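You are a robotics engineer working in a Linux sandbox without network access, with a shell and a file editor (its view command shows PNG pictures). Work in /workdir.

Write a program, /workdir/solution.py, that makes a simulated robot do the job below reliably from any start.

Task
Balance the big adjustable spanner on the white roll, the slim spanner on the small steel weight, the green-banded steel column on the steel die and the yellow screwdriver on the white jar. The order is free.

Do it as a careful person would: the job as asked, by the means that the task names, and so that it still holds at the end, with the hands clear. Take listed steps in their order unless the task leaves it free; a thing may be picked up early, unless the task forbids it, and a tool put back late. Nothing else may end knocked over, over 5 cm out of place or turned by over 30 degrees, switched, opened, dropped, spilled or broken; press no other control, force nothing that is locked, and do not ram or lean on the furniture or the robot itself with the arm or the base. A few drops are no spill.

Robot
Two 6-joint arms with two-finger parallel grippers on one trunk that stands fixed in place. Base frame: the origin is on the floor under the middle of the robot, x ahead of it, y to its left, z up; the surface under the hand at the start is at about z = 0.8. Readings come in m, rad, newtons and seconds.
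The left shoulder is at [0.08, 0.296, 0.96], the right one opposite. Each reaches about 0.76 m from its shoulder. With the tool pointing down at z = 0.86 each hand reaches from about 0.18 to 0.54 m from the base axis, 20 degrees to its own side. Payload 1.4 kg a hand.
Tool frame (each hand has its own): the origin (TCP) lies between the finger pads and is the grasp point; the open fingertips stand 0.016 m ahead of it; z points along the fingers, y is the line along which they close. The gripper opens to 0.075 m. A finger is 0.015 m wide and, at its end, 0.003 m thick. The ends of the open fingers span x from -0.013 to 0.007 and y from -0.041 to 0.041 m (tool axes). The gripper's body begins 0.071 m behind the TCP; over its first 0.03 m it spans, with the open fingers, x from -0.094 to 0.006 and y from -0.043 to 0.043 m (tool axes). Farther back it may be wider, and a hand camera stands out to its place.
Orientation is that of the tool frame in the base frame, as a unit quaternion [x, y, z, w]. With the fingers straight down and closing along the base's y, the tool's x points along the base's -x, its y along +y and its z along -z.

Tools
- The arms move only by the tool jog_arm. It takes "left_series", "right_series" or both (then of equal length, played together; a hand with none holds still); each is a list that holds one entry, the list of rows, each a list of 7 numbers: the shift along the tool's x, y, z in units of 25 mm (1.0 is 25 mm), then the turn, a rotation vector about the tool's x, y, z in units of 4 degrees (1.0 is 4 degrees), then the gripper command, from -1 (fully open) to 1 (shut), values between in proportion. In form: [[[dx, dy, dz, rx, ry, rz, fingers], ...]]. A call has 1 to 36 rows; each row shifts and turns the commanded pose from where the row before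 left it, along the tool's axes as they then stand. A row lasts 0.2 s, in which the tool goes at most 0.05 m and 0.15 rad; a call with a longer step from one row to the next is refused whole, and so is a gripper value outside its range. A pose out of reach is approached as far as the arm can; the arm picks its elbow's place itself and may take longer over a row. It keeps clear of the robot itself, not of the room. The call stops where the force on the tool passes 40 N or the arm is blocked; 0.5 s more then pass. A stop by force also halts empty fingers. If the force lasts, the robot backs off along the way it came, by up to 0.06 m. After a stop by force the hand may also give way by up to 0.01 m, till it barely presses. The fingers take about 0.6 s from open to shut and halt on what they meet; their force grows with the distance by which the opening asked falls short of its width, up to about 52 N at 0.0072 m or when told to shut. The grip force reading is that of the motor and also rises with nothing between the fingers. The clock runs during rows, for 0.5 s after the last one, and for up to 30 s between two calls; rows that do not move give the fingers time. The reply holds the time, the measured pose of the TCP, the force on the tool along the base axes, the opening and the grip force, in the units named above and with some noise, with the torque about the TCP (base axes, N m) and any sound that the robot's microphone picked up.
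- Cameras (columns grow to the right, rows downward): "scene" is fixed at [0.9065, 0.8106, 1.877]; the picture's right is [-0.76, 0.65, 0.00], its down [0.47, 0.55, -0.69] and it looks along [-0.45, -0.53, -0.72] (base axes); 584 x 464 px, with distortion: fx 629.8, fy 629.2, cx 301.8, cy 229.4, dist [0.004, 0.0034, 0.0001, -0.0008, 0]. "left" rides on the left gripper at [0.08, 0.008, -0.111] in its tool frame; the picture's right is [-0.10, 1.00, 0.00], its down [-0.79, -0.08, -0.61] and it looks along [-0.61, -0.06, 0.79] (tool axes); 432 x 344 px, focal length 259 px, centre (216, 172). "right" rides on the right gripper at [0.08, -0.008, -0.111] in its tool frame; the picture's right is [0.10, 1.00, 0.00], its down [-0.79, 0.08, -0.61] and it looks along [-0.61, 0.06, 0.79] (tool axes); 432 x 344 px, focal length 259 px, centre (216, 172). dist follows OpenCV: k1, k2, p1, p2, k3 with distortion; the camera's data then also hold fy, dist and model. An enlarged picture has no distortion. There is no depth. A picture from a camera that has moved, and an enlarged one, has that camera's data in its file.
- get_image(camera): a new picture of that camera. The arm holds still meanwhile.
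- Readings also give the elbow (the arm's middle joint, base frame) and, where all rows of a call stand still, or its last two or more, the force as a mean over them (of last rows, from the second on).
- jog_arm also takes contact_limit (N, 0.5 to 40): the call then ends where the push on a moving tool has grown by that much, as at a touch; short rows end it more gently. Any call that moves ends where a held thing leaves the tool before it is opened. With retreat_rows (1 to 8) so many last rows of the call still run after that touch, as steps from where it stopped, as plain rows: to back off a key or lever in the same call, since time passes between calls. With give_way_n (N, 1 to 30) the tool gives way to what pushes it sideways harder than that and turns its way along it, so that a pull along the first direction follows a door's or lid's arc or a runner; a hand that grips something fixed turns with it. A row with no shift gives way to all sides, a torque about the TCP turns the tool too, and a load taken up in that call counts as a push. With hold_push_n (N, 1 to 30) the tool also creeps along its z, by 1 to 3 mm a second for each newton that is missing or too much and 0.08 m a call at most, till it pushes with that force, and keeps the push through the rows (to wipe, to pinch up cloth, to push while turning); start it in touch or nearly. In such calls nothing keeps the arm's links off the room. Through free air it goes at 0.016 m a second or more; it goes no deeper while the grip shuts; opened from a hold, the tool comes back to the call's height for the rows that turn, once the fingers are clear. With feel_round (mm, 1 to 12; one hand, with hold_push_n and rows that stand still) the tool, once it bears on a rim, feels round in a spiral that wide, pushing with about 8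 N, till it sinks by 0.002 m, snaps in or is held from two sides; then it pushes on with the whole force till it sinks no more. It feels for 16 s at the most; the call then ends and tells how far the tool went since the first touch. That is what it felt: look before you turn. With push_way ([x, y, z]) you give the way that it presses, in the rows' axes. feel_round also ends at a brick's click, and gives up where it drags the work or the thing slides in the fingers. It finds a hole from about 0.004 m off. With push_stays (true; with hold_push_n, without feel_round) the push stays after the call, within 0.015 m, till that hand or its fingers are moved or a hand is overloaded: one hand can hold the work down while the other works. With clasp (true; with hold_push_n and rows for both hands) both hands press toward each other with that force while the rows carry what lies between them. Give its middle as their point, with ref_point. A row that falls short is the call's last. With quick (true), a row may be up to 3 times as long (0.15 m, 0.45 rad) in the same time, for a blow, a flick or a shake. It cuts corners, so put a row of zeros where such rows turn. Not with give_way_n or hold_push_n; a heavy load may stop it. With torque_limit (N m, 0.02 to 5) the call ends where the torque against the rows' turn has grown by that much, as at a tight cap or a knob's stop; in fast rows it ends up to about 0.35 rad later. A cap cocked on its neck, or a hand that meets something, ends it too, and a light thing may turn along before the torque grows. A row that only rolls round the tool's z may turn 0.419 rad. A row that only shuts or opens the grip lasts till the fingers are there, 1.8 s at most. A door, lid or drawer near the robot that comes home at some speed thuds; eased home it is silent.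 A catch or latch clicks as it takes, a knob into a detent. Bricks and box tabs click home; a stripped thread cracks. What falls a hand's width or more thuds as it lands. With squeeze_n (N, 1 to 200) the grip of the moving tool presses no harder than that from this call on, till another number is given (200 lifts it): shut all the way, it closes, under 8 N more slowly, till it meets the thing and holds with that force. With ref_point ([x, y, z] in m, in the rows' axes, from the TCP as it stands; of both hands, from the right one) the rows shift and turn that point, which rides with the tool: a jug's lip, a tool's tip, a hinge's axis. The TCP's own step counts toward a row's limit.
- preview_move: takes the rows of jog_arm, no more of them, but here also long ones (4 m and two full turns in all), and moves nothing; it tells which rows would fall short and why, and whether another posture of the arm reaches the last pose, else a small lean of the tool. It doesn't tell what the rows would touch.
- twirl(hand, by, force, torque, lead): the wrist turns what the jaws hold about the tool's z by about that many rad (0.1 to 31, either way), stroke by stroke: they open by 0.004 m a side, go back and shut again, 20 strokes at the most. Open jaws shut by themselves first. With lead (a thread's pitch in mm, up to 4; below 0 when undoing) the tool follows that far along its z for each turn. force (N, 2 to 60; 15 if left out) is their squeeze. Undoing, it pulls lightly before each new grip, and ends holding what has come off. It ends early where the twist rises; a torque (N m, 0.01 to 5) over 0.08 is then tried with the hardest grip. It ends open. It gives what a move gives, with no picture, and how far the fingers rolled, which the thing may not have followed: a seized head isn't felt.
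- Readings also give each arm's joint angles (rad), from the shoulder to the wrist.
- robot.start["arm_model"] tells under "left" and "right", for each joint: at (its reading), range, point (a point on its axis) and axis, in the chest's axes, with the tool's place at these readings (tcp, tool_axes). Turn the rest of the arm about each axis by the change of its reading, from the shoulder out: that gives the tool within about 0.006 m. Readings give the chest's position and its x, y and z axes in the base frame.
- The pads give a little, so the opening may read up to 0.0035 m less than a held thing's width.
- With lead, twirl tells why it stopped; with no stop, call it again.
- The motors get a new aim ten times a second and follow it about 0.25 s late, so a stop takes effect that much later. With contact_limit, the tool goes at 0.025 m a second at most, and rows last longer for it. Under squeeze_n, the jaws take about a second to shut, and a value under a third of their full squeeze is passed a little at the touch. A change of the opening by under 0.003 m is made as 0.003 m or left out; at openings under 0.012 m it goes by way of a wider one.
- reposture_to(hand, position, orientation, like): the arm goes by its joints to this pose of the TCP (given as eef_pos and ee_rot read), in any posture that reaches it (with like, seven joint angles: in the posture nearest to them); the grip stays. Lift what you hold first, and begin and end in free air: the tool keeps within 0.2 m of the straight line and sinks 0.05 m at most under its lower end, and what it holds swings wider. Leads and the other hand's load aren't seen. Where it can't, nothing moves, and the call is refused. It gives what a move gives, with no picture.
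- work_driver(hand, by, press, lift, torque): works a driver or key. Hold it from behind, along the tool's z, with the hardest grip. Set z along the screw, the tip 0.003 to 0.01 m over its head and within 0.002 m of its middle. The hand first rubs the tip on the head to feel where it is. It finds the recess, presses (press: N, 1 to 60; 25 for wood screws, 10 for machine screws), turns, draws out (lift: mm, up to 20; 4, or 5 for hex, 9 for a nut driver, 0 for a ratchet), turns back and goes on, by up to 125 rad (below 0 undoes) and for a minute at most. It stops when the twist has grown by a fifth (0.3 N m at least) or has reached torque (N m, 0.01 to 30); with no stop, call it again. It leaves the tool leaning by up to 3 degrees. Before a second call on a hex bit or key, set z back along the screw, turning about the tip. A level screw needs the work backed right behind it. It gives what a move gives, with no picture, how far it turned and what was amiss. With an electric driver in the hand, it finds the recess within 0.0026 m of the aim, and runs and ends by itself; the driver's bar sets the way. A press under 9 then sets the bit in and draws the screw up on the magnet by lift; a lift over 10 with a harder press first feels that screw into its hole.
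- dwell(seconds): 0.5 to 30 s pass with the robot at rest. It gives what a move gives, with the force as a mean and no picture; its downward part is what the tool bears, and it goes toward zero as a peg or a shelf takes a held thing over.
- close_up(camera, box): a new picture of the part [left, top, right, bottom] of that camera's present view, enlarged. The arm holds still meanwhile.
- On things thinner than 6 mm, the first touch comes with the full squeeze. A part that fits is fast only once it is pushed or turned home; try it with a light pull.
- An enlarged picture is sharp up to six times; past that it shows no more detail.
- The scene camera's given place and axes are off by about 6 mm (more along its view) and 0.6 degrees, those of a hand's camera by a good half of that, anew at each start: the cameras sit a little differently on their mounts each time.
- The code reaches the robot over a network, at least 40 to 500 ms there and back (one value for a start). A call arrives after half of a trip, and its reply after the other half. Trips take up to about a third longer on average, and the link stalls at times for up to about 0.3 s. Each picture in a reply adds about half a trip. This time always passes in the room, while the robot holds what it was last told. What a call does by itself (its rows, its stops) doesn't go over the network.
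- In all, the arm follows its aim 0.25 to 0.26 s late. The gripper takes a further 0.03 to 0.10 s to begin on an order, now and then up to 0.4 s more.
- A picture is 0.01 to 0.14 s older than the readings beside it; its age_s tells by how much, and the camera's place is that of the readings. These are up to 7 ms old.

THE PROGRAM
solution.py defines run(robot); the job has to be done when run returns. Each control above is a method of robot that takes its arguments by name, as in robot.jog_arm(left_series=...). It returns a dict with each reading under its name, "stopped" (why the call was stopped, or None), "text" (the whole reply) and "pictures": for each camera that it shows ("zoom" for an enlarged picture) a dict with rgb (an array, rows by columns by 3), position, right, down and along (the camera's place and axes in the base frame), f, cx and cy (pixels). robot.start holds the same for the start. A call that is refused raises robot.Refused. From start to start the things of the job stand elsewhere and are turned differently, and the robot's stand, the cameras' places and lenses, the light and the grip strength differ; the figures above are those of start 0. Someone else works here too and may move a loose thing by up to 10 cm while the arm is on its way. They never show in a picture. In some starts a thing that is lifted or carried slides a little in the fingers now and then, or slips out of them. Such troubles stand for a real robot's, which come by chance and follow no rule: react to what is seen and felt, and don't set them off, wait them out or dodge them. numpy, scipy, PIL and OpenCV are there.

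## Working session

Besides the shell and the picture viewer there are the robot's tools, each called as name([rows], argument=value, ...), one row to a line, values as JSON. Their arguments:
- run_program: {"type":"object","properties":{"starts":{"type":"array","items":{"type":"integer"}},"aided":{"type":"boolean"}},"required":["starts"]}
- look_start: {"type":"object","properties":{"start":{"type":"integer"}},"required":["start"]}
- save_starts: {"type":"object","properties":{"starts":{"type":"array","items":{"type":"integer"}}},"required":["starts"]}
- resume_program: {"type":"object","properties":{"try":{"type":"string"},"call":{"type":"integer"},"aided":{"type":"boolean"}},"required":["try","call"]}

Start 0 reads:
time_s: 0.0
left_eef_pos: [0.311, 0.2419, 1.0108]
left_ee_rot: [0.0, 1.0, 0.005, -0.006]
left_ft_force: [-0.8, -0.4, -0.9]
left_wrist_torque: [0.0, 0.04, 0.03]
left_grip_width: 0.0751
left_grip_force: 0.0
left_joint angles: [0.199, 0.127, 0.0, 1.571, 1.459, 1.58, 0.199]
left_elbow: [0.112, 0.2889, 1.2221]
right_eef_pos: [0.398, -0.2973, 0.8846]
right_ee_rot: [-0.005, 1.0, 0.004, 0.003]
right_ft_force: [0.2, 0.7, 0.8]
right_wrist_torque: [0.04, -0.02, 0.02]
right_grip_width: 0.0751
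right_grip_force: 0.1
right_joint angles: [0.005, 0.466, 0.0, 1.628, 1.042, 1.564, -0.005]
right_elbow: [0.1992, -0.299, 1.1962]
chest position: [-0.0, -0.0002, 0.9599]
chest axes: [[1.0, 0.0, 0.0], [0.0, 1.0, 0.0], [0.0, 0.0, 1.0]]
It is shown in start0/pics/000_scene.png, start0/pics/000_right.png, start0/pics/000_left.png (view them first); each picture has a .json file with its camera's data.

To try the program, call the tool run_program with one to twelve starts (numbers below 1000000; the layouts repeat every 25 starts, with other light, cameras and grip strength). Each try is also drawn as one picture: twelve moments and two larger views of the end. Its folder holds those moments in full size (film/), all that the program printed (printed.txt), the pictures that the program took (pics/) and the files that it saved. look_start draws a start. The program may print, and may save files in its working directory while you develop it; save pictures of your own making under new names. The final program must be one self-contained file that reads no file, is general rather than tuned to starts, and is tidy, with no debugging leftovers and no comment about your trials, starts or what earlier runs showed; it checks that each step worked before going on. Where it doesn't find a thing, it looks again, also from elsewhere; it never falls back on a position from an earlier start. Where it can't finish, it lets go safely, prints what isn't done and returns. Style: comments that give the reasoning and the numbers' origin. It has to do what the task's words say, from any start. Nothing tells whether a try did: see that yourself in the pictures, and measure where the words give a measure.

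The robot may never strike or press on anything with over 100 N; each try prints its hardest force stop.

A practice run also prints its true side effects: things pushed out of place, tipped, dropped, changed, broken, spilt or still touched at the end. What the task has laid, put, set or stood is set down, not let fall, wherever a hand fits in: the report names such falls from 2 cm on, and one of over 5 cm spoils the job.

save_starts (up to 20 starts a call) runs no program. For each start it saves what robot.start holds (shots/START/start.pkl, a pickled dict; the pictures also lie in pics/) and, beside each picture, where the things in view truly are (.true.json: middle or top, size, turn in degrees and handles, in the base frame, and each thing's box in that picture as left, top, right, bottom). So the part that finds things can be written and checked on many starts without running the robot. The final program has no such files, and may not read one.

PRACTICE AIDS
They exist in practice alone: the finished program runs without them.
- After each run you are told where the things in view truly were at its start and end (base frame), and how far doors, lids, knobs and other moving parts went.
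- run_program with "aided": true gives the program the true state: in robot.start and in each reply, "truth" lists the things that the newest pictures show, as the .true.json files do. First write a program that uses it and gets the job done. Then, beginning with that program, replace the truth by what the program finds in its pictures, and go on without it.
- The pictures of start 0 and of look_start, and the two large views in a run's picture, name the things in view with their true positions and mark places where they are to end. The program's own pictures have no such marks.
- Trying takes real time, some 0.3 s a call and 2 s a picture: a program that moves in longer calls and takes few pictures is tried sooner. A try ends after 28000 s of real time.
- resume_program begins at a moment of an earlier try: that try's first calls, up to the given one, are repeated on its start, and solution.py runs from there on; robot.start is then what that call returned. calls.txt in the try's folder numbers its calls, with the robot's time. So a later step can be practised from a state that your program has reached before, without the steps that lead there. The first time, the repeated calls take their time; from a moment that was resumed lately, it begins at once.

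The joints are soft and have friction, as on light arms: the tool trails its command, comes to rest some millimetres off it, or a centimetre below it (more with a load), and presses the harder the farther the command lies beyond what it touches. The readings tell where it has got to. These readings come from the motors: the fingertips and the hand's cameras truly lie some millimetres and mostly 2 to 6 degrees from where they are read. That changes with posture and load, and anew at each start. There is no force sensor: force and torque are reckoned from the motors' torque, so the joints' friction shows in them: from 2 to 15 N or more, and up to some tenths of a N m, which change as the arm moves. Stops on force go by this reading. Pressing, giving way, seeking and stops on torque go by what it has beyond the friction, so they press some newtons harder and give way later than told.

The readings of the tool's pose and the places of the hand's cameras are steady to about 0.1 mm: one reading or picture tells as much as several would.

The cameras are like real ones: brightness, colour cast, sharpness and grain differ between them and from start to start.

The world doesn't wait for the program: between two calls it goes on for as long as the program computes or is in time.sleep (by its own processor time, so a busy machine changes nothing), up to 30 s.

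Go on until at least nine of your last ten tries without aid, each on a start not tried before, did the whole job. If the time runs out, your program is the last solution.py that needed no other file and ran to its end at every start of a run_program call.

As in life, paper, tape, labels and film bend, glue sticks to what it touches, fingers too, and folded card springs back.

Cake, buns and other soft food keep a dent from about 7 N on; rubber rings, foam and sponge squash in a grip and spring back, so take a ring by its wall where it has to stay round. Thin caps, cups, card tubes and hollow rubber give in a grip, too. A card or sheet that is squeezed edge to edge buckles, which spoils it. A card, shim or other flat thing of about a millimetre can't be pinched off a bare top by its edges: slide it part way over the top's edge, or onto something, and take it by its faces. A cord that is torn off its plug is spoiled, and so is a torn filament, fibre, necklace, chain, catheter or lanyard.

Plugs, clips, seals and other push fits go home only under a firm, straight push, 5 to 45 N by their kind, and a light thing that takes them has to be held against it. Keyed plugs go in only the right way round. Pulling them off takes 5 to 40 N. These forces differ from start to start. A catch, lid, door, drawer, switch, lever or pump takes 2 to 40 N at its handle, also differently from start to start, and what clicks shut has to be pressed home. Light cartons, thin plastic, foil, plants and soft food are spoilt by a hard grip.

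```bash
cd /workdir; ls -laR . | head -50; cat start0/pics/*.json; nproc; free -g; python3 -c "import sys, numpy, scipy, cv2, PIL; print(sys.version, numpy.__version__, scipy.__version__, cv2.__version__, PIL.__version__)"; pip list 2>/dev/null
```

```text
.:
total 16
drwxr-xr-x  4 agent agent 4096 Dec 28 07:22 .
drwxr-xr-x 22 root  root  4096 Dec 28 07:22 ..
drwxr-xr-x  2 agent agent 4096 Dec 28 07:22 pics
drwxr-xr-x  3 agent agent 4096 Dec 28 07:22 start0

./pics:
total 8
drwxr-xr-x 2 agent agent 4096 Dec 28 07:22 .
drwxr-xr-x 4 agent agent 4096 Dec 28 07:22 ..

./start0:
total 12
drwxr-xr-x 3 agent agent 4096 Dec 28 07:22 .
drwxr-xr-x 4 agent agent 4096 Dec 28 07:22 ..
drwxr-xr-x 2 agent agent 4096 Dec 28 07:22 pics

./start0/pics:
total 784
drwxr-xr-x 2 agent agent   4096 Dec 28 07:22 .
drwxr-xr-x 3 agent agent   4096 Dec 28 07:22 ..
-rw-r--r-- 1 agent agent    197 Jan  1  1970 000_left.json
-rw-r--r-- 1 agent agent 207351 Jan  1  1970 000_left.png
-rw-r--r-- 1 agent agent    196 Jan  1  1970 000_right.json
-rw-r--r-- 1 agent agent 199269 Jan  1  1970 000_right.png
-rw-r--r-- 1 agent agent    273 Jan  1  1970 000_scene.json
-rw-r--r-- 1 agent agent 371886 Jan  1  1970 000_scene.png
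{"position": [0.2315, 0.248, 1.1231], "right": [0.095, 0.9954, 0.0117], "down": [0.7951, -0.0829, 0.6008], "along": [0.5989, -0.0478, -0.7994], "f": 258.7, "cx": 216.0, "cy": 172.0, "age_s": 0.028}{"position": [0.3172, -0.3068, 0.9954], "right": [-0.1095, 0.994, 0.0087], "down": [0.7839, 0.081, 0.6156], "along": [0.6111, 0.0742, -0.788], "f": 258.7, "cx": 216.0, "cy": 172.0, "age_s": 0.022}{"position": [0.9065, 0.8106, 1.877], "right": [-0.7595, 0.6505, 0.0], "down": [0.4695, 0.5483, -0.692], "along": [-0.4501, -0.5256, -0.7219], "f": 629.8, "cx": 301.8, "cy": 229.4, "fy": 629.2, "dist": [0.004, 0.0034, 0.0001, -0.0008, 0], "model": "radial", "age_s": 0.042}2
               total        used        free      shared  buff/cache   available
Mem:               3           0           3           0           0           3
Swap:              0           0           0
3.13.15 (main, Aug  5 2026, 12:25:43) [GCC 15.3.0] 2.3.5 1.16.1 4.12.0 12.3.0
```

View /workdir/start0/pics/000_scene.png

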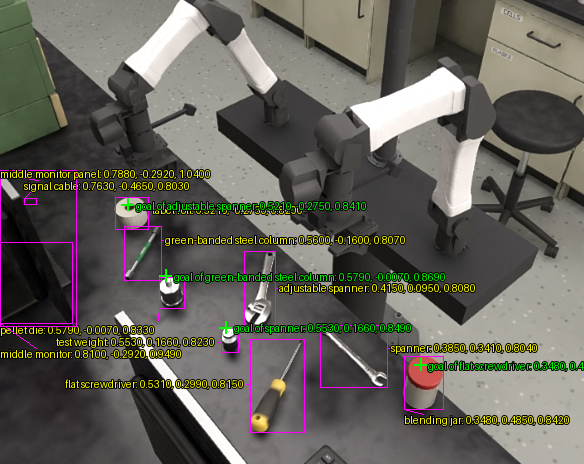

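View /workdir/start0/pics/000_right.png

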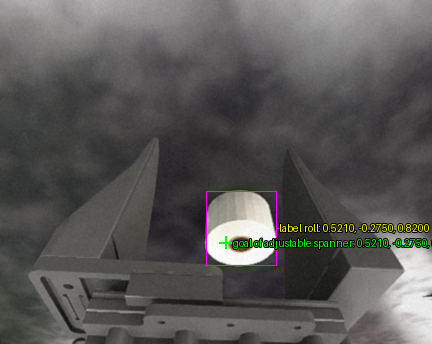

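View /workdir/start0/pics/000_left.png

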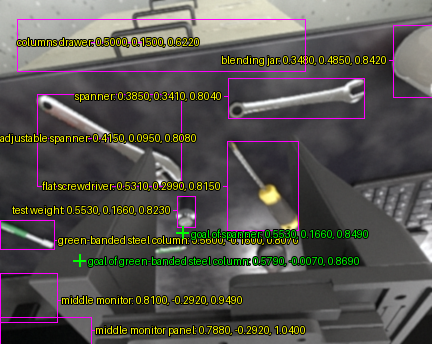

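save_starts(starts=[0,1,2,3,4,5,6,7,8,9,10,11,12,13,14,15,16,17,18,19])

```text
shots/0: start.pkl, pics/000_scene.true.json, pics/000_right.true.json, pics/000_left.true.json
shots/1: start.pkl, pics/000_scene.true.json, pics/000_right.true.json, pics/000_left.true.json
shots/2: start.pkl, pics/000_scene.true.json, pics/000_right.true.json, pics/000_left.true.json
shots/3: start.pkl, pics/000_scene.true.json, pics/000_right.true.json, pics/000_left.true.json
shots/4: start.pkl, pics/000_scene.true.json, pics/000_right.true.json, pics/000_left.true.json
shots/5: start.pkl, pics/000_scene.true.json, pics/000_right.true.json, pics/000_left.true.json
shots/6: start.pkl, pics/000_scene.true.json, pics/000_right.true.json, pics/000_left.true.json
shots/7: start.pkl, pics/000_scene.true.json, pics/000_right.true.json, pics/000_left.true.json
shots/8: start.pkl, pics/000_scene.true.json, pics/000_right.true.json, pics/000_left.true.json
shots/9: start.pkl, pics/000_scene.true.json, pics/000_right.true.json, pics/000_left.true.json
shots/10: start.pkl, pics/000_scene.true.json, pics/000_right.true.json, pics/000_left.true.json
shots/11: start.pkl, pics/000_scene.true.json, pics/000_right.true.json, pics/000_left.true.json
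shots/12: start.pkl, pics/000_scene.true.json, pics/000_right.true.json, pics/000_left.true.json
shots/13: start.pkl, pics/000_scene.true.json, pics/000_right.true.json, pics/000_left.true.json
shots/14: start.pkl, pics/000_scene.true.json, pics/000_right.true.json, pics/000_left.true.json
shots/15: start.pkl, pics/000_scene.true.json, pics/000_right.true.json, pics/000_left.true.json
shots/16: start.pkl, pics/000_scene.true.json, pics/000_right.true.json, pics/000_left.true.json
shots/17: start.pkl, pics/000_scene.true.json, pics/000_right.true.json, pics/000_left.true.json
shots/18: start.pkl, pics/000_scene.true.json, pics/000_right.true.json, pics/000_left.true.json
shots/19: start.pkl, pics/000_scene.true.json, pics/000_right.true.json, pics/000_left.true.json
```

look_start(start=1)

```text
time_s: 0.0
left_eef_pos: [0.2998, 0.145, 1.0118]
left_ee_rot: [0.002, 1.0, 0.005, -0.002]
left_ft_force: [0.2, 0.3, -0.8]
left_wrist_torque: [0.03, 0.01, -0.04]
left_grip_width: 0.0749
left_grip_force: 0.0
left_joint angles: [0.503, 0.211, 0.0, 1.464, 1.473, 1.578, 0.499]
left_elbow: [0.1261, 0.2639, 1.218]
right_eef_pos: [0.2702, -0.4464, 1.0083]
right_ee_rot: [0.0, 1.0, -0.004, -0.003]
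right_ft_force: [-0.4, -1.2, 0.2]
right_wrist_torque: [0.01, 0.05, -0.04]
right_grip_width: 0.0749
right_grip_force: 0.0
right_joint angles: [-0.517, 0.089, 0.0, 1.621, 1.435, 1.58, -0.518]
right_elbow: [0.0978, -0.321, 1.2231]
chest position: [0.0, 0.0002, 0.96]
chest axes: [[1.0, -0.0002, 0.0], [0.0002, 1.0, 0.0], [0.0, 0.0, 1.0]]
pictures: runs/002_start1/pics/000_scene.png, runs/002_start1/pics/000_right.png, runs/002_start1/pics/000_left.png
```

```bash
cd /workdir; ls shots/0 shots/0/pics; cat shots/0/pics/000_scene.true.json; python3 -c "
import pickle
d=pickle.load(open('shots/0/start.pkl','rb'))
for k,v in d.items():
    if k=='pictures':
        for c,p in v.items(): print(c,{a:(b.shape if a=='rgb' else b) for a,b in p.items()})
    else: print(k,repr(v))
"
```

```text
shots/0:
pics
start.pkl

shots/0/pics:
000_left.json
000_left.png
000_left.true.json
000_right.json
000_right.png
000_right.true.json
000_scene.json
000_scene.png
000_scene.true.json
{"time_s": 0.0, "things": [{"name": "adjustable spanner", "centre": [0.415, 0.095, 0.808], "size": [0.208, 0.056, 0.015], "yaw": 43.0, "tilt": 0, "foot_top_z": [0.8, 0.815], "handles": [[0.387, 0.07, 0.805]], "box": [244, 251, 275, 328]}, {"name": "label roll", "centre": [0.521, -0.275, 0.82], "size": [0.068, 0.068, 0.04], "yaw": 25.0, "tilt": 0, "foot_top_z": [0.8, 0.84], "box": [115, 197, 148, 229]}, {"name": "spanner", "centre": [0.385, 0.341, 0.804], "size": [0.174, 0.03, 0.009], "yaw": 91.0, "tilt": 1, "foot_top_z": [0.798, 0.809], "handles": [[0.386, 0.342, 0.804]], "box": [320, 325, 387, 387]}, {"name": "test weight", "centre": [0.553, 0.166, 0.823], "size": [0.03, 0.03, 0.046], "yaw": 120.0, "tilt": 0, "foot_top_z": [0.8, 0.846], "box": [221, 328, 238, 352]}, {"name": "green-banded steel column", "centre":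 [0.56, -0.16, 0.807], "size": [0.156, 0.012, 0.014], "yaw": 34.0, "tilt": 0, "foot_top_z": [0.8, 0.813], "box": [124, 226, 161, 280]}, {"name": "pellet die", "centre": [0.579, -0.007, 0.833], "size": [0.048, 0.048, 0.066], "yaw": -35.0, "tilt": 0, "foot_top_z": [0.8, 0.866], "box": [159, 277, 184, 308]}, {"name": "flat screwdriver", "centre": [0.531, 0.299, 0.815], "size": [0.214, 0.034, 0.031], "yaw": -153.0, "tilt": 0, "foot_top_z": [0.8, 0.831], "handles": [[0.584, 0.327, 0.815]], "box": [250, 339, 304, 432]}, {"name": "blending jar", "centre": [0.348, 0.485, 0.842], "size": [0.062, 0.062, 0.085], "yaw": -93.0, "tilt": 0, "foot_top_z": [0.8, 0.885], "box": [404, 356, 443, 409]}, {"name": "signal cable", "centre": [0.763, -0.465, 0.803], "corners": [[0.815, -0.439, 0.803], [0.756, -0.406, 0.803], [0.669, -0.49, 0.803], [0.735, -0.499, 0.803]], "top_z": 0.803, "box": [24, 198, 36, 204]}, {"name": "middle monitor panel", "centre": [0.788, -0.292, 1.04], "handles": [[0.778, -0.291, 1.214]], "moves": "turns", "axis": [0.0, 1.0, 0.0], "pivot": [0.82, -0.292, 1.048], "now": -0.1, "shut_open": [-4.0, 18.0], "box": [0, 170, 76, 326]}, {"name": "middle monitor", "centre": [0.81, -0.292, 0.949], "size": [0.22, 0.18, 0.297], "yaw": -90.0, "tilt": 0, "foot_top_z": [0.8, 1.098], "box": [0, 242, 72, 323]}, {"name": "columns drawer", "centre": [0.5, 0.15, 0.622], "handles": [[0.307, 0.15, 0.662]], "moves": "slides", "axis": [-1.0, 0.0, 0.0], "now": 0.0, "shut_open": [0.0, 0.38]}]}stopped None
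text 'time_s: 0.0\nleft_eef_pos: [0.311, 0.2419, 1.0108]\nleft_ee_rot: [0.0, 1.0, 0.005, -0.006]\nleft_ft_force: [-0.8, -0.4, -0.9]\nleft_wrist_torque: [0.0, 0.04, 0.03]\nleft_grip_width: 0.0751\nleft_grip_force: 0.0\nleft_joint angles: [0.199, 0.127, 0.0, 1.571, 1.459, 1.58, 0.199]\nleft_elbow: [0.112, 0.2889, 1.2221]\nright_eef_pos: [0.398, -0.2973, 0.8846]\nright_ee_rot: [-0.005, 1.0, 0.004, 0.003]\nright_ft_force: [0.2, 0.7, 0.8]\nright_wrist_torque: [0.04, -0.02, 0.02]\nright_grip_width: 0.0751\nright_grip_force: 0.1\nright_joint angles: [0.005, 0.466, 0.0, 1.628, 1.042, 1.564, -0.005]\nright_elbow: [0.1992, -0.299, 1.1962]\nchest position: [-0.0, -0.0002, 0.9599]\nchest axes: [[1.0, 0.0, 0.0], [0.0, 1.0, 0.0], [0.0, 0.0, 1.0]]'
time_s 0.0
left_eef_pos [0.311, 0.2419, 1.0108]
left_ee_rot [0.0, 1.0, 0.005, -0.006]
left_ft_force [-0.8, -0.4, -0.9]
left_wrist_torque [0.0, 0.04, 0.03]
left_grip_width 0.0751
left_grip_force 0.0
left_joint angles [0.199, 0.127, 0.0, 1.571, 1.459, 1.58, 0.199]
left_elbow [0.112, 0.2889, 1.2221]
right_eef_pos [0.398, -0.2973, 0.8846]
right_ee_rot [-0.005, 1.0, 0.004, 0.003]
right_ft_force [0.2, 0.7, 0.8]
right_wrist_torque [0.04, -0.02, 0.02]
right_grip_width 0.0751
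right_grip_force 0.1
right_joint angles [0.005, 0.466, 0.0, 1.628, 1.042, 1.564, -0.005]
right_elbow [0.1992, -0.299, 1.1962]
chest position [-0.0, -0.0002, 0.9599]
chest axes [[1.0, 0.0, 0.0], [0.0, 1.0, 0.0], [0.0, 0.0, 1.0]]
scene {'position': array([0.9065, 0.8106, 1.877 ]), 'right': array([-0.7595,  0.6505,  0.    ]), 'down': array([ 0.4695,  0.5483, -0.692 ]), 'along': array([-0.4501, -0.5256, -0.7219]), 'f': 629.8, 'cx': 301.8, 'cy': 229.4, 'fy': 629.2, 'dist': array([ 0.004 ,  0.0034,  0.0001, -0.0008,  0.    ]), 'model': 'radial', 'age_s': 0.042, 'rgb': (464, 584, 3)}
right {'position': array([ 0.3172, -0.3068,  0.9954]), 'right': array([-0.1095,  0.994 ,  0.0087]), 'down': array([0.7839, 0.081 , 0.6156]), 'along': array([ 0.6111,  0.0742, -0.788 ]), 'f': 258.7, 'cx': 216.0, 'cy': 172.0, 'age_s': 0.022, 'rgb': (344, 432, 3)}
left {'position': array([0.2315, 0.248 , 1.1231]), 'right': array([0.095 , 0.9954, 0.0117]), 'down': array([ 0.7951, -0.0829,  0.6008]), 'along': array([ 0.5989, -0.0478, -0.7994]), 'f': 258.7, 'cx': 216.0, 'cy': 172.0, 'age_s': 0.028, 'rgb': (344, 432, 3)}
arm_model {'left': {'at': [0.19862, 0.12723, 0.0, 1.56992, 1.4584, 1.579, 0.19914], 'range': [[-2.58309, 3.01942], [-1.53589, 2.05949], [0.0, 0.0], [0.03491, 3.05433], [-1.53589, 1.53589], [0.03491, 3.10669], [-2.05949, 2.05949]], 'point': [[0.06, 0.3, -0.0409], [0.0796, 0.296, 0.0], [0.0796, 0.296, 0.0], [0.1124, 0.2894, 0.2619], [0.3581, 0.24, 0.2905], [0.3958, 0.2324, 0.216], [0.3567, 0.2406, 0.1812]], 'axis': [[0.0, 0.0, -1.0], [0.1973, 0.9803, 0.0], [0.0, 0.0, 0.0], [0.1973, 0.9803, 0.0], [0.1973, 0.9803, 0.0], [0.9803, -0.1973, -0.014], [0.0121, -0.0108, 0.9999]], 'slides': [False, False, False, False, False, False, False], 'tcp': [0.3111, 0.242, 0.0508], 'tool_axes': [[-0.9999, -0.0006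, 0.0121], [-0.0005, 0.9999, 0.0108], [-0.0121, 0.0108, -0.9999]]}, 'right': {'at': [0.00506, 0.4667, 0.0, 1.62787, 1.04249, 1.56364, -0.00506], 'range': [[-2.58309, 3.01942], [-1.53589, 2.05949], [0.0, 0.0], [0.03491, 3.05433], [-1.53589, 1.53589], [0.03491, 3.10669], [-2.05949, 2.05949]], 'point': [[0.06, -0.3, -0.0409], [0.08, -0.2999, 0.0], [0.08, -0.2999, 0.0], [0.1988, -0.2993, 0.2358], [0.4409, -0.298, 0.1652], [0.4808, -0.2979, 0.0913], [0.4414, -0.2978, 0.0559]], 'axis': [[0.0, 0.0, 1.0], [-0.0051, 1.0, 0.0], [0.0, 0.0, 0.0], [-0.0051, 1.0, 0.0], [-0.0051, 1.0, 0.0], [-1.0, -0.0051, -0.0044], [0.0044, 0.0071, -1.0]], 'slides': [False, False, False, False, False, False, False], 'tcp': [0.398, -0.2973, -0.0753], 'tool_axes': [[-0.9999, -0.0102, -0.0045], [-0.0102, 0.9999, 0.0071], [0.0044, 0.0071, -1.0]]}}
```

save_starts(starts=[20,21,22,23,24])

```text
shots/20: start.pkl, pics/000_scene.true.json, pics/000_right.true.json, pics/000_left.true.json
shots/21: start.pkl, pics/000_scene.true.json, pics/000_right.true.json, pics/000_left.true.json
shots/22: start.pkl, pics/000_scene.true.json, pics/000_right.true.json, pics/000_left.true.json
shots/23: start.pkl, pics/000_scene.true.json, pics/000_right.true.json, pics/000_left.true.json
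shots/24: start.pkl, pics/000_scene.true.json, pics/000_right.true.json, pics/000_left.true.json
```

```bash
cd /workdir; mkdir -p dev viz; cat > dev/tab.py <<'E'
import json,pickle,numpy as np
names=['adjustable spanner','label roll','spanner','test weight','green-banded steel column','pellet die','flat screwdriver','blending jar']
T={}
for s in range(25):
    th={}
    for c in ['scene','left','right']:
        for t in json.load(open(f'shots/{s}/pics/000_{c}.true.json'))['things']:
            th.setdefault(t['name'],t)
    T[s]=th
for n in names:
    print(n)
    for s in range(25):
        t=T[s].get(n)
        print('  ',s,t and (t['centre'],t['size'],t['yaw'],t['tilt'],t['foot_top_z'],t.get('handles')))
print(set(k for s in T for k in T[s]))
for s in range(25):
    d=pickle.load(open(f'shots/{s}/start.pkl','rb'))
    print(s,d['pictures']['scene']['position'],d['pictures']['scene']['along'],d['pictures']['scene']['f'],d['pictures']['left']['f'],d['left_eef_pos'],d['right_eef_pos'])
E
python3 dev/tab.py
python3 - <<'E'
from PIL import Image
for k in range(0,25,9):
    im=Image.new('RGB',(584*3,464*3))
    for i,s in enumerate(range(k,min(k+9,25))):
        im.paste(Image.open(f'/workdir/shots/{s}/pics/000_scene.png'),(584*(i%3),464*(i//3)))
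    im.save(f'/workdir/viz/sc{k}.png')
E
```

```text
adjustable spanner
   0 ([0.415, 0.095, 0.808], [0.208, 0.056, 0.015], 43.0, 0, [0.8, 0.815], [[0.387, 0.07, 0.805]])
   1 ([0.387, -0.155, 0.808], [0.208, 0.056, 0.015], 0.0, 0, [0.799, 0.816], [[0.35, -0.154, 0.805]])
   2 ([0.402, -0.062, 0.808], [0.208, 0.056, 0.015], 85.0, 0, [0.8, 0.815], [[0.398, -0.099, 0.805]])
   3 ([0.366, -0.04, 0.808], [0.208, 0.056, 0.015], -72.0, 0, [0.8, 0.815], [[0.355, -0.004, 0.805]])
   4 ([0.315, -0.388, 0.808], [0.208, 0.056, 0.015], 102.0, 0, [0.8, 0.815], [[0.322, -0.425, 0.805]])
   5 ([0.31, -0.386, 0.808], [0.208, 0.056, 0.015], 73.0, 0, [0.8, 0.815], [[0.298, -0.421, 0.805]])
   6 ([0.403, -0.158, 0.808], [0.208, 0.056, 0.015], -73.0, 0, [0.8, 0.815], [[0.393, -0.122, 0.805]])
   7 ([0.359, -0.244, 0.808], [0.208, 0.056, 0.015], 75.0, 0, [0.8, 0.815], [[0.349, -0.28, 0.805]])
   8 ([0.398, -0.254, 0.808], [0.208, 0.056, 0.015], -72.0, 0, [0.8, 0.815], [[0.387, -0.218, 0.805]])
   9 ([0.35, -0.224, 0.808], [0.208, 0.056, 0.015], -3.0, 0, [0.8, 0.816], [[0.313, -0.221, 0.805]])
   10 ([0.324, -0.155, 0.808], [0.208, 0.056, 0.015], 75.0, 0, [0.8, 0.815], [[0.314, -0.191, 0.805]])
   11 ([0.432, -0.064, 0.808], [0.208, 0.056, 0.015], 89.0, 0, [0.8, 0.815], [[0.43, -0.101, 0.805]])
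   12 ([0.356, -0.173, 0.808], [0.208, 0.056, 0.015], -96.0, 0, [0.8, 0.815], [[0.361, -0.136, 0.805]])
   13 ([0.326, -0.285, 0.808], [0.208, 0.056, 0.015], 89.0, 0, [0.8, 0.815], [[0.325, -0.322, 0.805]])
   14 ([0.414, -0.099, 0.808], [0.208, 0.056, 0.015], -87.0, 0, [0.8, 0.815], [[0.413, -0.062, 0.805]])
   15 ([0.344, -0.247, 0.808], [0.208, 0.056, 0.015], -96.0, 0, [0.8, 0.815], [[0.348, -0.21, 0.805]])
   16 ([0.461, -0.322, 0.808], [0.208, 0.056, 0.015], -30.0, 0, [0.8, 0.815], [[0.429, -0.303, 0.805]])
   17 ([0.44, -0.194, 0.808], [0.208, 0.056, 0.015], 2.0, 0, [0.8, 0.815], [[0.403, -0.194, 0.805]])
   18 ([0.38, -0.221, 0.808], [0.208, 0.056, 0.015], 93.0, 0, [0.8, 0.815], [[0.381, -0.258, 0.805]])
   19 ([0.353, -0.2, 0.808], [0.208, 0.056, 0.015], 95.0, 0, [0.8, 0.815], [[0.355, -0.237, 0.805]])
   20 ([0.375, -0.318, 0.808], [0.208, 0.056, 0.015], 86.0, 0, [0.8, 0.815], [[0.371, -0.355, 0.805]])
   21 ([0.42, -0.103, 0.808], [0.208, 0.056, 0.015], -104.0, 0, [0.8, 0.815], [[0.43, -0.067, 0.805]])
   22 ([0.352, -0.199, 0.808], [0.208, 0.056, 0.015], 74.0, 0, [0.8, 0.815], [[0.341, -0.235, 0.805]])
   23 ([0.377, -0.244, 0.808], [0.208, 0.056, 0.015], -102.0, 0, [0.8, 0.815], [[0.386, -0.208, 0.805]])
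   24 ([0.365, -0.252, 0.808], [0.208, 0.056, 0.015], -64.0, 0, [0.8, 0.815], [[0.349, -0.218, 0.805]])
label roll
   0 ([0.521, -0.275, 0.82], [0.068, 0.068, 0.04], 25.0, 0, [0.8, 0.84], None)
   1 ([0.358, -0.277, 0.82], [0.068, 0.068, 0.04], 125.0, 0, [0.8, 0.84], None)
   2 ([0.374, -0.273, 0.82], [0.068, 0.068, 0.04], 75.0, 0, [0.8, 0.84], None)
   3 ([0.368, -0.298, 0.82], [0.068, 0.068, 0.04], 60.0, 0, [0.8, 0.84], None)
   4 ([0.509, -0.601, 0.82], [0.068, 0.068, 0.04], 90.0, 0, [0.8, 0.84], None)
   5 ([0.433, -0.627, 0.82], [0.068, 0.068, 0.04], 148.0, 0, [0.8, 0.84], None)
   6 ([0.412, -0.491, 0.82], [0.068, 0.068, 0.04], -153.0, 0, [0.8, 0.84], None)
   7 ([0.411, -0.512, 0.82], [0.068, 0.068, 0.04], 152.0, 0, [0.8, 0.84], None)
   8 ([0.49, -0.525, 0.82], [0.068, 0.068, 0.04], -97.0, 0, [0.8, 0.84], None)
   9 ([0.46, -0.446, 0.82], [0.068, 0.068, 0.04], -137.0, 0, [0.8, 0.84], None)
   10 ([0.322, -0.461, 0.82], [0.068, 0.068, 0.04], -82.0, 0, [0.8, 0.84], None)
   11 ([0.544, -0.287, 0.82], [0.068, 0.068, 0.04], -108.0, 0, [0.8, 0.84], None)
   12 ([0.377, -0.416, 0.82], [0.068, 0.068, 0.04], -123.0, 0, [0.8, 0.84], None)
   13 ([0.507, -0.502, 0.82], [0.068, 0.068, 0.04], 16.0, 0, [0.8, 0.84], None)
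   14 ([0.446, -0.414, 0.82], [0.068, 0.068, 0.04], 173.0, 0, [0.8, 0.84], None)
   15 ([0.365, -0.472, 0.82], [0.068, 0.068, 0.04], -77.0, 0, [0.8, 0.84], None)
   16 ([0.376, -0.583, 0.82], [0.068, 0.068, 0.04], -54.0, 0, [0.8, 0.84], None)
   17 ([0.383, -0.279, 0.82], [0.068, 0.068, 0.04], -169.0, 0, [0.8, 0.84], None)
   18 ([0.444, -0.524, 0.82], [0.068, 0.068, 0.04], 129.0, 0, [0.8, 0.84], None)
   19 ([0.356, -0.383, 0.82], [0.068, 0.068, 0.04], 29.0, 0, [0.8, 0.84], None)
   20 ([0.339, -0.525, 0.82], [0.068, 0.068, 0.04], -170.0, 0, [0.8, 0.84], None)
   21 ([0.561, -0.395, 0.82], [0.068, 0.068, 0.04], 63.0, 0, [0.8, 0.84], None)
   22 ([0.349, -0.521, 0.82], [0.068, 0.068, 0.04], 174.0, 0, [0.8, 0.84], None)
   23 ([0.355, -0.43, 0.82], [0.068, 0.068, 0.04], 90.0, 0, [0.8, 0.84], None)
   24 ([0.396, -0.444, 0.82], [0.068, 0.068, 0.04], 167.0, 0, [0.8, 0.84], None)
spanner
   0 ([0.385, 0.341, 0.804], [0.174, 0.03, 0.009], 91.0, 1, [0.798, 0.809], [[0.386, 0.342, 0.804]])
   1 ([0.393, 0.205, 0.804], [0.174, 0.03, 0.009], -81.0, 1, [0.798, 0.809], [[0.392, 0.204, 0.804]])
   2 ([0.437, 0.282, 0.804], [0.174, 0.03, 0.009], 51.0, 1, [0.798, 0.809], [[0.438, 0.282, 0.804]])
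   3 ([0.36, 0.167, 0.804], [0.174, 0.03, 0.009], -127.0, 1, [0.798, 0.809], [[0.359, 0.167, 0.804]])
   4 ([0.421, -0.018, 0.804], [0.174, 0.03, 0.009], -22.0, 1, [0.798, 0.809], [[0.421, -0.019, 0.804]])
   5 ([0.339, -0.091, 0.804], [0.174, 0.03, 0.009], -113.0, 1, [0.798, 0.809], [[0.338, -0.091, 0.804]])
   6 ([0.439, 0.027, 0.804], [0.174, 0.03, 0.009], -21.0, 1, [0.798, 0.809], [[0.439, 0.026, 0.804]])
   7 ([0.498, -0.096, 0.804], [0.174, 0.03, 0.009], 94.0, 1, [0.798, 0.809], [[0.499, -0.095, 0.804]])
   8 ([0.412, -0.039, 0.804], [0.174, 0.03, 0.009], 79.0, 1, [0.798, 0.809], [[0.413, -0.039, 0.804]])
   9 ([0.336, 0.154, 0.804], [0.174, 0.03, 0.009], -158.0, 1, [0.798, 0.809], [[0.335, 0.154, 0.804]])
   10 ([0.313, 0.095, 0.804], [0.174, 0.03, 0.009], -73.0, 1, [0.798, 0.809], [[0.313, 0.094, 0.804]])
   11 ([0.468, 0.218, 0.804], [0.174, 0.03, 0.009], 89.0, 1, [0.798, 0.809], [[0.469, 0.219, 0.804]])
   12 ([0.364, 0.28, 0.804], [0.174, 0.03, 0.009], -104.0, 1, [0.798, 0.809], [[0.363, 0.279, 0.804]])
   13 ([0.362, -0.01, 0.804], [0.174, 0.03, 0.009], -99.0, 1, [0.798, 0.809], [[0.361, -0.011, 0.804]])
   14 ([0.512, 0.058, 0.804], [0.174, 0.03, 0.009], -85.0, 1, [0.798, 0.809], [[0.511, 0.057, 0.804]])
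   15 ([0.398, -0.032, 0.804], [0.174, 0.03, 0.009], 165.0, 1, [0.798, 0.809], [[0.397, -0.031, 0.804]])
   16 ([0.407, -0.013, 0.804], [0.174, 0.03, 0.009], -78.0, 1, [0.798, 0.809], [[0.406, -0.014, 0.804]])
   17 ([0.352, 0.195, 0.804], [0.174, 0.03, 0.009], 67.0, 1, [0.798, 0.809], [[0.353, 0.195, 0.804]])
   18 ([0.372, -0.007, 0.804], [0.174, 0.03, 0.009], 57.0, 1, [0.798, 0.809], [[0.373, -0.007, 0.804]])
   19 ([0.395, -0.036, 0.804], [0.174, 0.03, 0.009], -162.0, 1, [0.798, 0.809], [[0.394, -0.036, 0.804]])
   20 ([0.346, -0.061, 0.804], [0.174, 0.03, 0.009], -100.0, 1, [0.798, 0.809], [[0.345, -0.062, 0.804]])
   21 ([0.42, 0.136, 0.804], [0.174, 0.03, 0.009], -99.0, 1, [0.798, 0.809], [[0.419, 0.135, 0.804]])
   22 ([0.436, 0.04, 0.804], [0.174, 0.03, 0.009], 139.0, 1, [0.798, 0.809], [[0.436, 0.041, 0.804]])
   23 ([0.473, 0.012, 0.804], [0.174, 0.03, 0.009], 15.0, 1, [0.798, 0.809], [[0.474, 0.011, 0.804]])
   24 ([0.454, -0.058, 0.804], [0.174, 0.03, 0.009], 174.0, 1, [0.798, 0.809], [[0.453, -0.057, 0.804]])
test weight
   0 ([0.553, 0.166, 0.823], [0.03, 0.03, 0.046], 120.0, 0, [0.8, 0.846], None)
   1 ([0.531, 0.155, 0.823], [0.03, 0.03, 0.046], -79.0, 0, [0.8, 0.846], None)
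   2 ([0.509, 0.167, 0.823], [0.03, 0.03, 0.046], 122.0, 0, [0.8, 0.846], None)
   3 ([0.542, 0.061, 0.823], [0.03, 0.03, 0.046], 46.0, 0, [0.8, 0.846], None)
   4 ([0.459, -0.144, 0.823], [0.03, 0.03, 0.046], 53.0, 0, [0.8, 0.846], None)
   5 ([0.443, -0.034, 0.823], [0.03, 0.03, 0.046], -103.0, 0, [0.8, 0.846], None)
   6 ([0.446, 0.112, 0.823], [0.03, 0.03, 0.046], -116.0, 0, [0.8, 0.846], None)
   7 ([0.555, -0.042, 0.823], [0.03, 0.03, 0.046], -8.0, 0, [0.8, 0.846], None)
   8 ([0.483, -0.052, 0.823], [0.03, 0.03, 0.046], 42.0, 0, [0.8, 0.846], None)
   9 ([0.371, 0.069, 0.823], [0.03, 0.03, 0.046], -20.0, 0, [0.8, 0.846], None)
   10 ([0.42, 0.105, 0.823], [0.03, 0.03, 0.046], -40.0, 0, [0.8, 0.846], None)
   11 ([0.596, 0.198, 0.823], [0.03, 0.03, 0.046], 106.0, 0, [0.8, 0.846], None)
   12 ([0.557, 0.117, 0.823], [0.03, 0.03, 0.046], 73.0, 0, [0.8, 0.846], None)
   13 ([0.448, -0.042, 0.823], [0.03, 0.03, 0.046], 126.0, 0, [0.8, 0.846], None)
   14 ([0.641, 0.096, 0.823], [0.03, 0.03, 0.046], -41.0, 0, [0.8, 0.846], None)
   15 ([0.433, -0.112, 0.823], [0.03, 0.03, 0.046], -123.0, 0, [0.8, 0.846], None)
   16 ([0.488, -0.022, 0.823], [0.03, 0.03, 0.046], -58.0, 0, [0.8, 0.846], None)
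   17 ([0.436, 0.085, 0.823], [0.03, 0.03, 0.046], 180.0, 0, [0.8, 0.846], None)
   18 ([0.544, -0.125, 0.823], [0.03, 0.03, 0.046], -91.0, 0, [0.8, 0.846], None)
   19 ([0.481, 0.083, 0.823], [0.03, 0.03, 0.046], -29.0, 0, [0.8, 0.846], None)
   20 ([0.47, 0.023, 0.823], [0.03, 0.03, 0.046], -56.0, 0, [0.8, 0.846], None)
   21 ([0.484, 0.113, 0.823], [0.03, 0.03, 0.046], -85.0, 0, [0.8, 0.846], None)
   22 ([0.469, -0.09, 0.823], [0.03, 0.03, 0.046], 166.0, 0, [0.8, 0.846], None)
   23 ([0.345, 0.089, 0.823], [0.03, 0.03, 0.046], 112.0, 0, [0.8, 0.846], None)
   24 ([0.566, 0.011, 0.823], [0.03, 0.03, 0.046], 138.0, 0, [0.8, 0.846], None)
green-banded steel column
   0 ([0.56, -0.16, 0.807], [0.156, 0.012, 0.014], 34.0, 0, [0.8, 0.813], None)
   1 ([0.604, -0.216, 0.807], [0.156, 0.012, 0.014], 37.0, 0, [0.8, 0.813], None)
   2 ([0.562, -0.037, 0.807], [0.156, 0.012, 0.014], -98.0, 0, [0.8, 0.813], None)
   3 ([0.574, -0.012, 0.807], [0.156, 0.012, 0.014], -170.0, 0, [0.8, 0.813], None)
   4 ([0.51, -0.407, 0.807], [0.156, 0.012, 0.014], -178.0, 0, [0.8, 0.813], None)
   5 ([0.459, -0.431, 0.807], [0.156, 0.012, 0.014], 11.0, 0, [0.8, 0.813], None)
   6 ([0.544, -0.301, 0.807], [0.156, 0.012, 0.014], -62.0, 0, [0.8, 0.813], None)
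   7 ([0.551, -0.408, 0.807], [0.156, 0.012, 0.014], 119.0, 0, [0.8, 0.813], None)
   8 ([0.549, -0.378, 0.807], [0.156, 0.012, 0.014], -8.0, 0, [0.8, 0.813], None)
   9 ([0.513, -0.053, 0.807], [0.156, 0.012, 0.014], 1.0, 0, [0.8, 0.813], None)
   10 ([0.494, -0.238, 0.807], [0.156, 0.012, 0.014], -165.0, 0, [0.8, 0.813], None)
   11 ([0.594, 0.099, 0.807], [0.156, 0.012, 0.014], 0.0, 0, [0.8, 0.813], None)
   12 ([0.558, -0.111, 0.807], [0.156, 0.012, 0.014], 81.0, 0, [0.8, 0.813], None)
   13 ([0.515, -0.328, 0.807], [0.156, 0.012, 0.014], 5.0, 0, [0.8, 0.813], None)
   14 ([0.626, -0.177, 0.807], [0.156, 0.012, 0.014], 177.0, 0, [0.8, 0.813], None)
   15 ([0.56, -0.366, 0.807], [0.156, 0.012, 0.014], 31.0, 0, [0.8, 0.813], None)
   16 ([0.577, -0.447, 0.807], [0.156, 0.012, 0.014], -10.0, 0, [0.8, 0.813], None)
   17 ([0.535, 0.006, 0.807], [0.156, 0.012, 0.014], -144.0, 0, [0.8, 0.813], None)
   18 ([0.564, -0.359, 0.807], [0.156, 0.012, 0.014], -175.0, 0, [0.8, 0.813], None)
   19 ([0.529, -0.242, 0.807], [0.156, 0.012, 0.014], 9.0, 0, [0.8, 0.813], None)
   20 ([0.564, -0.366, 0.807], [0.156, 0.012, 0.014], -129.0, 0, [0.8, 0.813], None)
   21 ([0.618, -0.23, 0.807], [0.156, 0.012, 0.014], 171.0, 0, [0.8, 0.813], None)
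   22 ([0.569, -0.2, 0.807], [0.156, 0.012, 0.014], 76.0, 0, [0.8, 0.813], None)
   23 ([0.56, -0.22, 0.807], [0.156, 0.012, 0.014], 118.0, 0, [0.8, 0.813], None)
   24 ([0.526, -0.363, 0.807], [0.156, 0.012, 0.014], 64.0, 0, [0.8, 0.813], None)
pellet die
   0 ([0.579, -0.007, 0.833], [0.048, 0.048, 0.066], -35.0, 0, [0.8, 0.866], None)
   1 ([0.599, -0.038, 0.833], [0.048, 0.048, 0.066], 19.0, 0, [0.8, 0.866], None)
   2 ([0.486, -0.039, 0.833], [0.048, 0.048, 0.066], 156.0, 0, [0.8, 0.866], None)
   3 ([0.519, -0.097, 0.833], [0.048, 0.048, 0.066], 155.0, 0, [0.8, 0.866], None)
   4 ([0.444, -0.324, 0.833], [0.048, 0.048, 0.066], 166.0, 0, [0.8, 0.866], None)
   5 ([0.452, -0.36, 0.833], [0.048, 0.048, 0.066], -66.0, 0, [0.8, 0.866], None)
   6 ([0.517, -0.159, 0.833], [0.048, 0.048, 0.066], -90.0, 0, [0.8, 0.866], None)
   7 ([0.461, -0.292, 0.833], [0.048, 0.048, 0.066], -128.0, 0, [0.8, 0.866], None)
   8 ([0.51, -0.255, 0.833], [0.048, 0.048, 0.066], -149.0, 0, [0.8, 0.866], None)
   9 ([0.552, -0.124, 0.833], [0.048, 0.048, 0.066], 33.0, 0, [0.8, 0.866], None)
   10 ([0.421, -0.148, 0.833], [0.048, 0.048, 0.066], 68.0, 0, [0.8, 0.866], None)
   11 ([0.548, 0.004, 0.833], [0.048, 0.048, 0.066], 4.0, 0, [0.8, 0.866], None)
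   12 ([0.459, -0.049, 0.833], [0.048, 0.048, 0.066], 5.0, 0, [0.8, 0.866], None)
   13 ([0.413, -0.239, 0.833], [0.048, 0.048, 0.066], 156.0, 0, [0.8, 0.866], None)
   14 ([0.488, -0.098, 0.833], [0.048, 0.048, 0.066], -94.0, 0, [0.8, 0.866], None)
   15 ([0.592, -0.197, 0.833], [0.048, 0.048, 0.066], -145.0, 0, [0.8, 0.866], None)
   16 ([0.455, -0.2, 0.833], [0.048, 0.048, 0.066], 98.0, 0, [0.8, 0.866], None)
   17 ([0.4, -0.097, 0.833], [0.048, 0.048, 0.066], 18.0, 0, [0.8, 0.866], None)
   18 ([0.516, -0.285, 0.833], [0.048, 0.048, 0.066], 122.0, 0, [0.8, 0.866], None)
   19 ([0.485, -0.151, 0.833], [0.048, 0.048, 0.066], -106.0, 0, [0.8, 0.866], None)
   20 ([0.529, -0.146, 0.833], [0.048, 0.048, 0.066], 96.0, 0, [0.8, 0.866], None)
   21 ([0.575, -0.124, 0.833], [0.048, 0.048, 0.066], 138.0, 0, [0.8, 0.866], None)
   22 ([0.558, -0.361, 0.833], [0.048, 0.048, 0.066], 6.0, 0, [0.8, 0.866], None)
   23 ([0.49, -0.093, 0.833], [0.048, 0.048, 0.066], 128.0, 0, [0.8, 0.866], None)
   24 ([0.505, -0.231, 0.833], [0.048, 0.048, 0.066], 54.0, 0, [0.8, 0.866], None)
flat screwdriver
   0 ([0.531, 0.299, 0.815], [0.214, 0.034, 0.031], -153.0, 0, [0.8, 0.831], [[0.584, 0.327, 0.815]])
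   1 ([0.59, 0.205, 0.815], [0.214, 0.034, 0.031], -90.0, 0, [0.8, 0.831], [[0.59, 0.265, 0.815]])
   2 ([0.599, 0.226, 0.815], [0.214, 0.034, 0.031], 81.0, 0, [0.8, 0.831], [[0.59, 0.166, 0.815]])
   3 ([0.544, 0.247, 0.815], [0.214, 0.034, 0.031], -90.0, 0, [0.8, 0.831], [[0.544, 0.307, 0.815]])
   4 ([0.54, -0.026, 0.815], [0.214, 0.034, 0.031], -90.0, 0, [0.8, 0.831], [[0.54, 0.034, 0.815]])
   5 ([0.543, 0.05, 0.815], [0.214, 0.034, 0.031], -96.0, 0, [0.8, 0.831], [[0.55, 0.11, 0.815]])
   6 ([0.593, 0.212, 0.815], [0.214, 0.034, 0.031], -7.0, 0, [0.8, 0.831], [[0.533, 0.22, 0.815]])
   7 ([0.586, 0.122, 0.815], [0.214, 0.034, 0.031], -2.0, 0, [0.8, 0.831], [[0.526, 0.124, 0.815]])
   8 ([0.601, -0.012, 0.815], [0.214, 0.034, 0.031], -105.0, 0, [0.8, 0.831], [[0.616, 0.046, 0.815]])
   9 ([0.524, 0.164, 0.815], [0.214, 0.034, 0.031], -103.0, 0, [0.8, 0.831], [[0.537, 0.223, 0.815]])
   10 ([0.535, 0.245, 0.815], [0.214, 0.034, 0.031], 108.0, 0, [0.8, 0.831], [[0.554, 0.188, 0.815]])
   11 ([0.589, 0.347, 0.815], [0.214, 0.034, 0.031], -84.0, 0, [0.8, 0.831], [[0.583, 0.407, 0.815]])
   12 ([0.517, 0.235, 0.815], [0.214, 0.034, 0.031], 148.0, 0, [0.8, 0.831], [[0.568, 0.203, 0.815]])
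   13 ([0.559, -0.043, 0.815], [0.214, 0.034, 0.031], 83.0, 0, [0.8, 0.831], [[0.552, -0.103, 0.815]])
   14 ([0.561, 0.223, 0.815], [0.214, 0.034, 0.031], -154.0, 0, [0.8, 0.831], [[0.615, 0.249, 0.815]])
   15 ([0.614, -0.017, 0.815], [0.214, 0.034, 0.031], 30.0, 0, [0.8, 0.831], [[0.562, -0.047, 0.815]])
   16 ([0.571, -0.103, 0.815], [0.214, 0.034, 0.031], 77.0, 0, [0.8, 0.831], [[0.557, -0.162, 0.815]])
   17 ([0.539, 0.166, 0.815], [0.214, 0.034, 0.031], 163.0, 0, [0.8, 0.831], [[0.597, 0.149, 0.815]])
   18 ([0.562, -0.042, 0.815], [0.214, 0.034, 0.031], -173.0, 0, [0.8, 0.831], [[0.622, -0.034, 0.815]])
   19 ([0.604, 0.066, 0.815], [0.214, 0.034, 0.031], 98.0, 0, [0.8, 0.831], [[0.612, 0.006, 0.815]])
   20 ([0.551, 0.17, 0.815], [0.214, 0.034, 0.031], 47.0, 0, [0.8, 0.831], [[0.51, 0.125, 0.815]])
   21 ([0.552, 0.139, 0.815], [0.214, 0.034, 0.031], 101.0, 0, [0.8, 0.831], [[0.564, 0.08, 0.815]])
   22 ([0.589, 0.06, 0.815], [0.214, 0.034, 0.031], 115.0, 0, [0.8, 0.831], [[0.615, 0.005, 0.815]])
   23 ([0.562, 0.236, 0.815], [0.214, 0.034, 0.031], -88.0, 0, [0.8, 0.831], [[0.56, 0.296, 0.815]])
   24 ([0.617, 0.143, 0.815], [0.214, 0.034, 0.031], -14.0, 0, [0.8, 0.831], [[0.558, 0.157, 0.815]])
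blending jar
   0 ([0.348, 0.485, 0.842], [0.062, 0.062, 0.085], -93.0, 0, [0.8, 0.885], None)
   1 ([0.391, 0.373, 0.842], [0.062, 0.062, 0.085], -106.0, 0, [0.8, 0.885], None)
   2 ([0.442, 0.502, 0.842], [0.062, 0.062, 0.085], 62.0, 0, [0.8, 0.885], None)
   3 ([0.409, 0.395, 0.842], [0.062, 0.062, 0.085], -66.0, 0, [0.8, 0.885], None)
   4 ([0.45, 0.093, 0.842], [0.062, 0.062, 0.085], 180.0, 0, [0.8, 0.885], None)
   5 ([0.378, 0.081, 0.842], [0.062, 0.062, 0.085], 26.0, 0, [0.8, 0.885], None)
   6 ([0.384, 0.213, 0.842], [0.062, 0.062, 0.085], 179.0, 0, [0.8, 0.885], None)
   7 ([0.504, 0.051, 0.842], [0.062, 0.062, 0.085], 166.0, 0, [0.8, 0.885], None)
   8 ([0.499, 0.308, 0.842], [0.062, 0.062, 0.085], 21.0, 0, [0.8, 0.885], None)
   9 ([0.408, 0.258, 0.842], [0.062, 0.062, 0.085], 38.0, 0, [0.8, 0.885], None)
   10 ([0.393, 0.266, 0.842], [0.062, 0.062, 0.085], -19.0, 0, [0.8, 0.885], None)
   11 ([0.416, 0.429, 0.842], [0.062, 0.062, 0.085], -130.0, 0, [0.8, 0.885], None)
   12 ([0.43, 0.44, 0.842], [0.062, 0.062, 0.085], 160.0, 0, [0.8, 0.885], None)
   13 ([0.446, 0.112, 0.842], [0.062, 0.062, 0.085], 142.0, 0, [0.8, 0.885], None)
   14 ([0.401, 0.417, 0.842], [0.062, 0.062, 0.085], -156.0, 0, [0.8, 0.885], None)
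   15 ([0.497, 0.234, 0.842], [0.062, 0.062, 0.085], 9.0, 0, [0.8, 0.885], None)
   16 ([0.369, 0.153, 0.842], [0.062, 0.062, 0.085], 103.0, 0, [0.8, 0.885], None)
   17 ([0.422, 0.462, 0.842], [0.062, 0.062, 0.085], -6.0, 0, [0.8, 0.885], None)
   18 ([0.506, 0.135, 0.842], [0.062, 0.062, 0.085], -32.0, 0, [0.8, 0.885], None)
   19 ([0.491, 0.172, 0.842], [0.062, 0.062, 0.085], 133.0, 0, [0.8, 0.885], None)
   20 ([0.418, 0.323, 0.842], [0.062, 0.062, 0.085], 138.0, 0, [0.8, 0.885], None)
   21 ([0.4, 0.353, 0.842], [0.062, 0.062, 0.085], 116.0, 0, [0.8, 0.885], None)
   22 ([0.51, 0.292, 0.842], [0.062, 0.062, 0.085], 62.0, 0, [0.8, 0.885], None)
   23 ([0.462, 0.256, 0.842], [0.062, 0.062, 0.085], 64.0, 0, [0.8, 0.885], None)
   24 ([0.495, 0.278, 0.842], [0.062, 0.062, 0.085], -129.0, 0, [0.8, 0.885], None)
{'columns drawer', 'label roll', 'flat screwdriver', 'pellet die', 'middle monitor', 'spanner', 'green-banded steel column', 'keyboard', 'middle monitor panel', 'signal cable', 'test weight', 'pen', 'computer mouse', 'blending jar', 'adjustable spanner', 'left monitor panel'}
0 [0.9065 0.8106 1.877 ] [-0.4501 -0.5256 -0.7219] 629.8 258.7 [0.311, 0.2419, 1.0108] [0.398, -0.2973, 0.8846]
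1 [ 0.8726 -0.2199  1.7139] [-0.4989  0.2228 -0.8375] 440.6 258.7 [0.2998, 0.145, 1.0118] [0.2702, -0.4464, 1.0083]
2 [0.7308 0.6074 1.6514] [-0.4503 -0.4658 -0.7617] 488.9 258.7 [0.3242, 0.2679, 1.0115] [0.2912, -0.4198, 1.0087]
3 [0.8633 0.545  1.5659] [-0.5595 -0.4377 -0.7038] 577.0 258.7 [0.3032, 0.1409, 1.0116] [0.2537, -0.0982, 1.0121]
4 [0.5421 0.6221 1.5029] [-0.1864 -0.7965 -0.5753] 620.6 258.7 [0.3059, 0.298, 1.011] [0.3033, -0.3962, 1.0115]
5 [0.8736 0.2028 1.6851] [-0.5175 -0.3338 -0.7879] 491.3 258.7 [0.306, 0.3003, 1.0108] [0.2865, -0.3278, 1.0113]
6 [ 0.9868 -0.1402  1.7314] [-0.5825  0.006  -0.8128] 553.5 258.7 [0.265, 0.0604, 1.0128] [0.2361, -0.4909, 1.0102]
7 [0.3958 0.4971 1.6174] [ 0.0183 -0.6994 -0.7145] 552.6 258.7 [0.3059, 0.298, 1.0119] [0.2627, -0.293, 1.0109]
8 [0.7936 0.5252 1.5918] [-0.4732 -0.5275 -0.7056] 512.4 258.7 [0.3024, 0.2982, 1.0126] [0.3147, -0.2368, 1.0117]
9 [0.5247 0.6338 1.4614] [-0.2631 -0.7214 -0.6405] 485.1 258.7 [0.2544, 0.0963, 1.0121] [0.2983, -0.1558, 1.0149]
10 [0.673  0.5525 1.5582] [-0.4075 -0.5532 -0.7266] 437.8 258.7 [0.2644, 0.0636, 1.0123] [0.2816, -0.1781, 1.0115]
11 [0.445  0.6381 1.6593] [-0.1099 -0.5571 -0.8231] 417.6 258.7 [0.2782, 0.1858, 1.0115] [0.2922, -0.412, 1.0094]
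12 [ 0.7671 -0.435   1.7168] [-0.4558  0.3609 -0.8136] 454.7 258.7 [0.3012, 0.1426, 1.0117] [0.308, -0.1266, 1.0125]
13 [0.5694 0.8222 1.6851] [-0.1945 -0.7745 -0.602 ] 629.8 258.7 [0.2717, 0.0368, 1.0128] [0.2917, -0.265, 1.0114]
14 [ 1.0228 -0.0359  1.7292] [-0.6236  0.0345 -0.781 ] 477.4 258.7 [0.2515, 0.1033, 1.0133] [0.2613, -0.4619, 1.0097]
15 [0.6066 0.5196 1.5989] [-0.2778 -0.6086 -0.7433] 506.6 258.7 [0.2711, 0.0265, 1.0132] [0.3277, -0.2822, 1.0116]
16 [ 0.9187 -0.3595  1.7458] [-0.5479  0.1281 -0.8267] 500.9 258.7 [0.3069, 0.2999, 1.012] [0.1842, -0.5295, 1.0108]
17 [ 0.8605 -0.4447  1.6275] [-0.5329  0.4461 -0.719 ] 543.0 258.7 [0.2772, 0.188, 1.0117] [0.2772, -0.4428, 1.0081]
18 [0.7444 0.8662 1.6578] [-0.2636 -0.7848 -0.561 ] 629.8 258.7 [0.3059, 0.3004, 1.0122] [0.2648, -0.2918, 1.011]
19 [ 0.8192 -0.5628  1.4884] [-0.5446  0.507  -0.6681] 510.2 258.7 [0.2673, 0.0498, 1.013] [0.2792, -0.1782, 1.011]
20 [0.9123 0.3221 1.6649] [-0.5876 -0.3224 -0.7422] 471.1 258.7 [0.2676, 0.0574, 1.0121] [0.2761, -0.1866, 1.0116]
21 [ 0.9057 -0.5314  1.5912] [-0.5319  0.4442 -0.7209] 432.2 258.7 [0.2605, 0.0843, 1.0119] [0.3085, -0.1313, 1.0121]
22 [0.6745 0.461  1.6549] [-0.3583 -0.5084 -0.7831] 450.1 258.7 [0.2685, 0.042, 1.0131] [0.2822, -0.1755, 1.011]
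23 [1.0709 1.014  2.0245] [-0.4228 -0.6072 -0.6727] 629.8 258.7 [0.2571, 0.091, 1.0118] [0.3033, -0.1468, 1.0149]
24 [0.9193 0.1729 1.6929] [-0.5341 -0.1802 -0.826 ] 488.3 258.7 [0.2643, 0.0723, 1.012] [0.2853, -0.1706, 1.0116]
```

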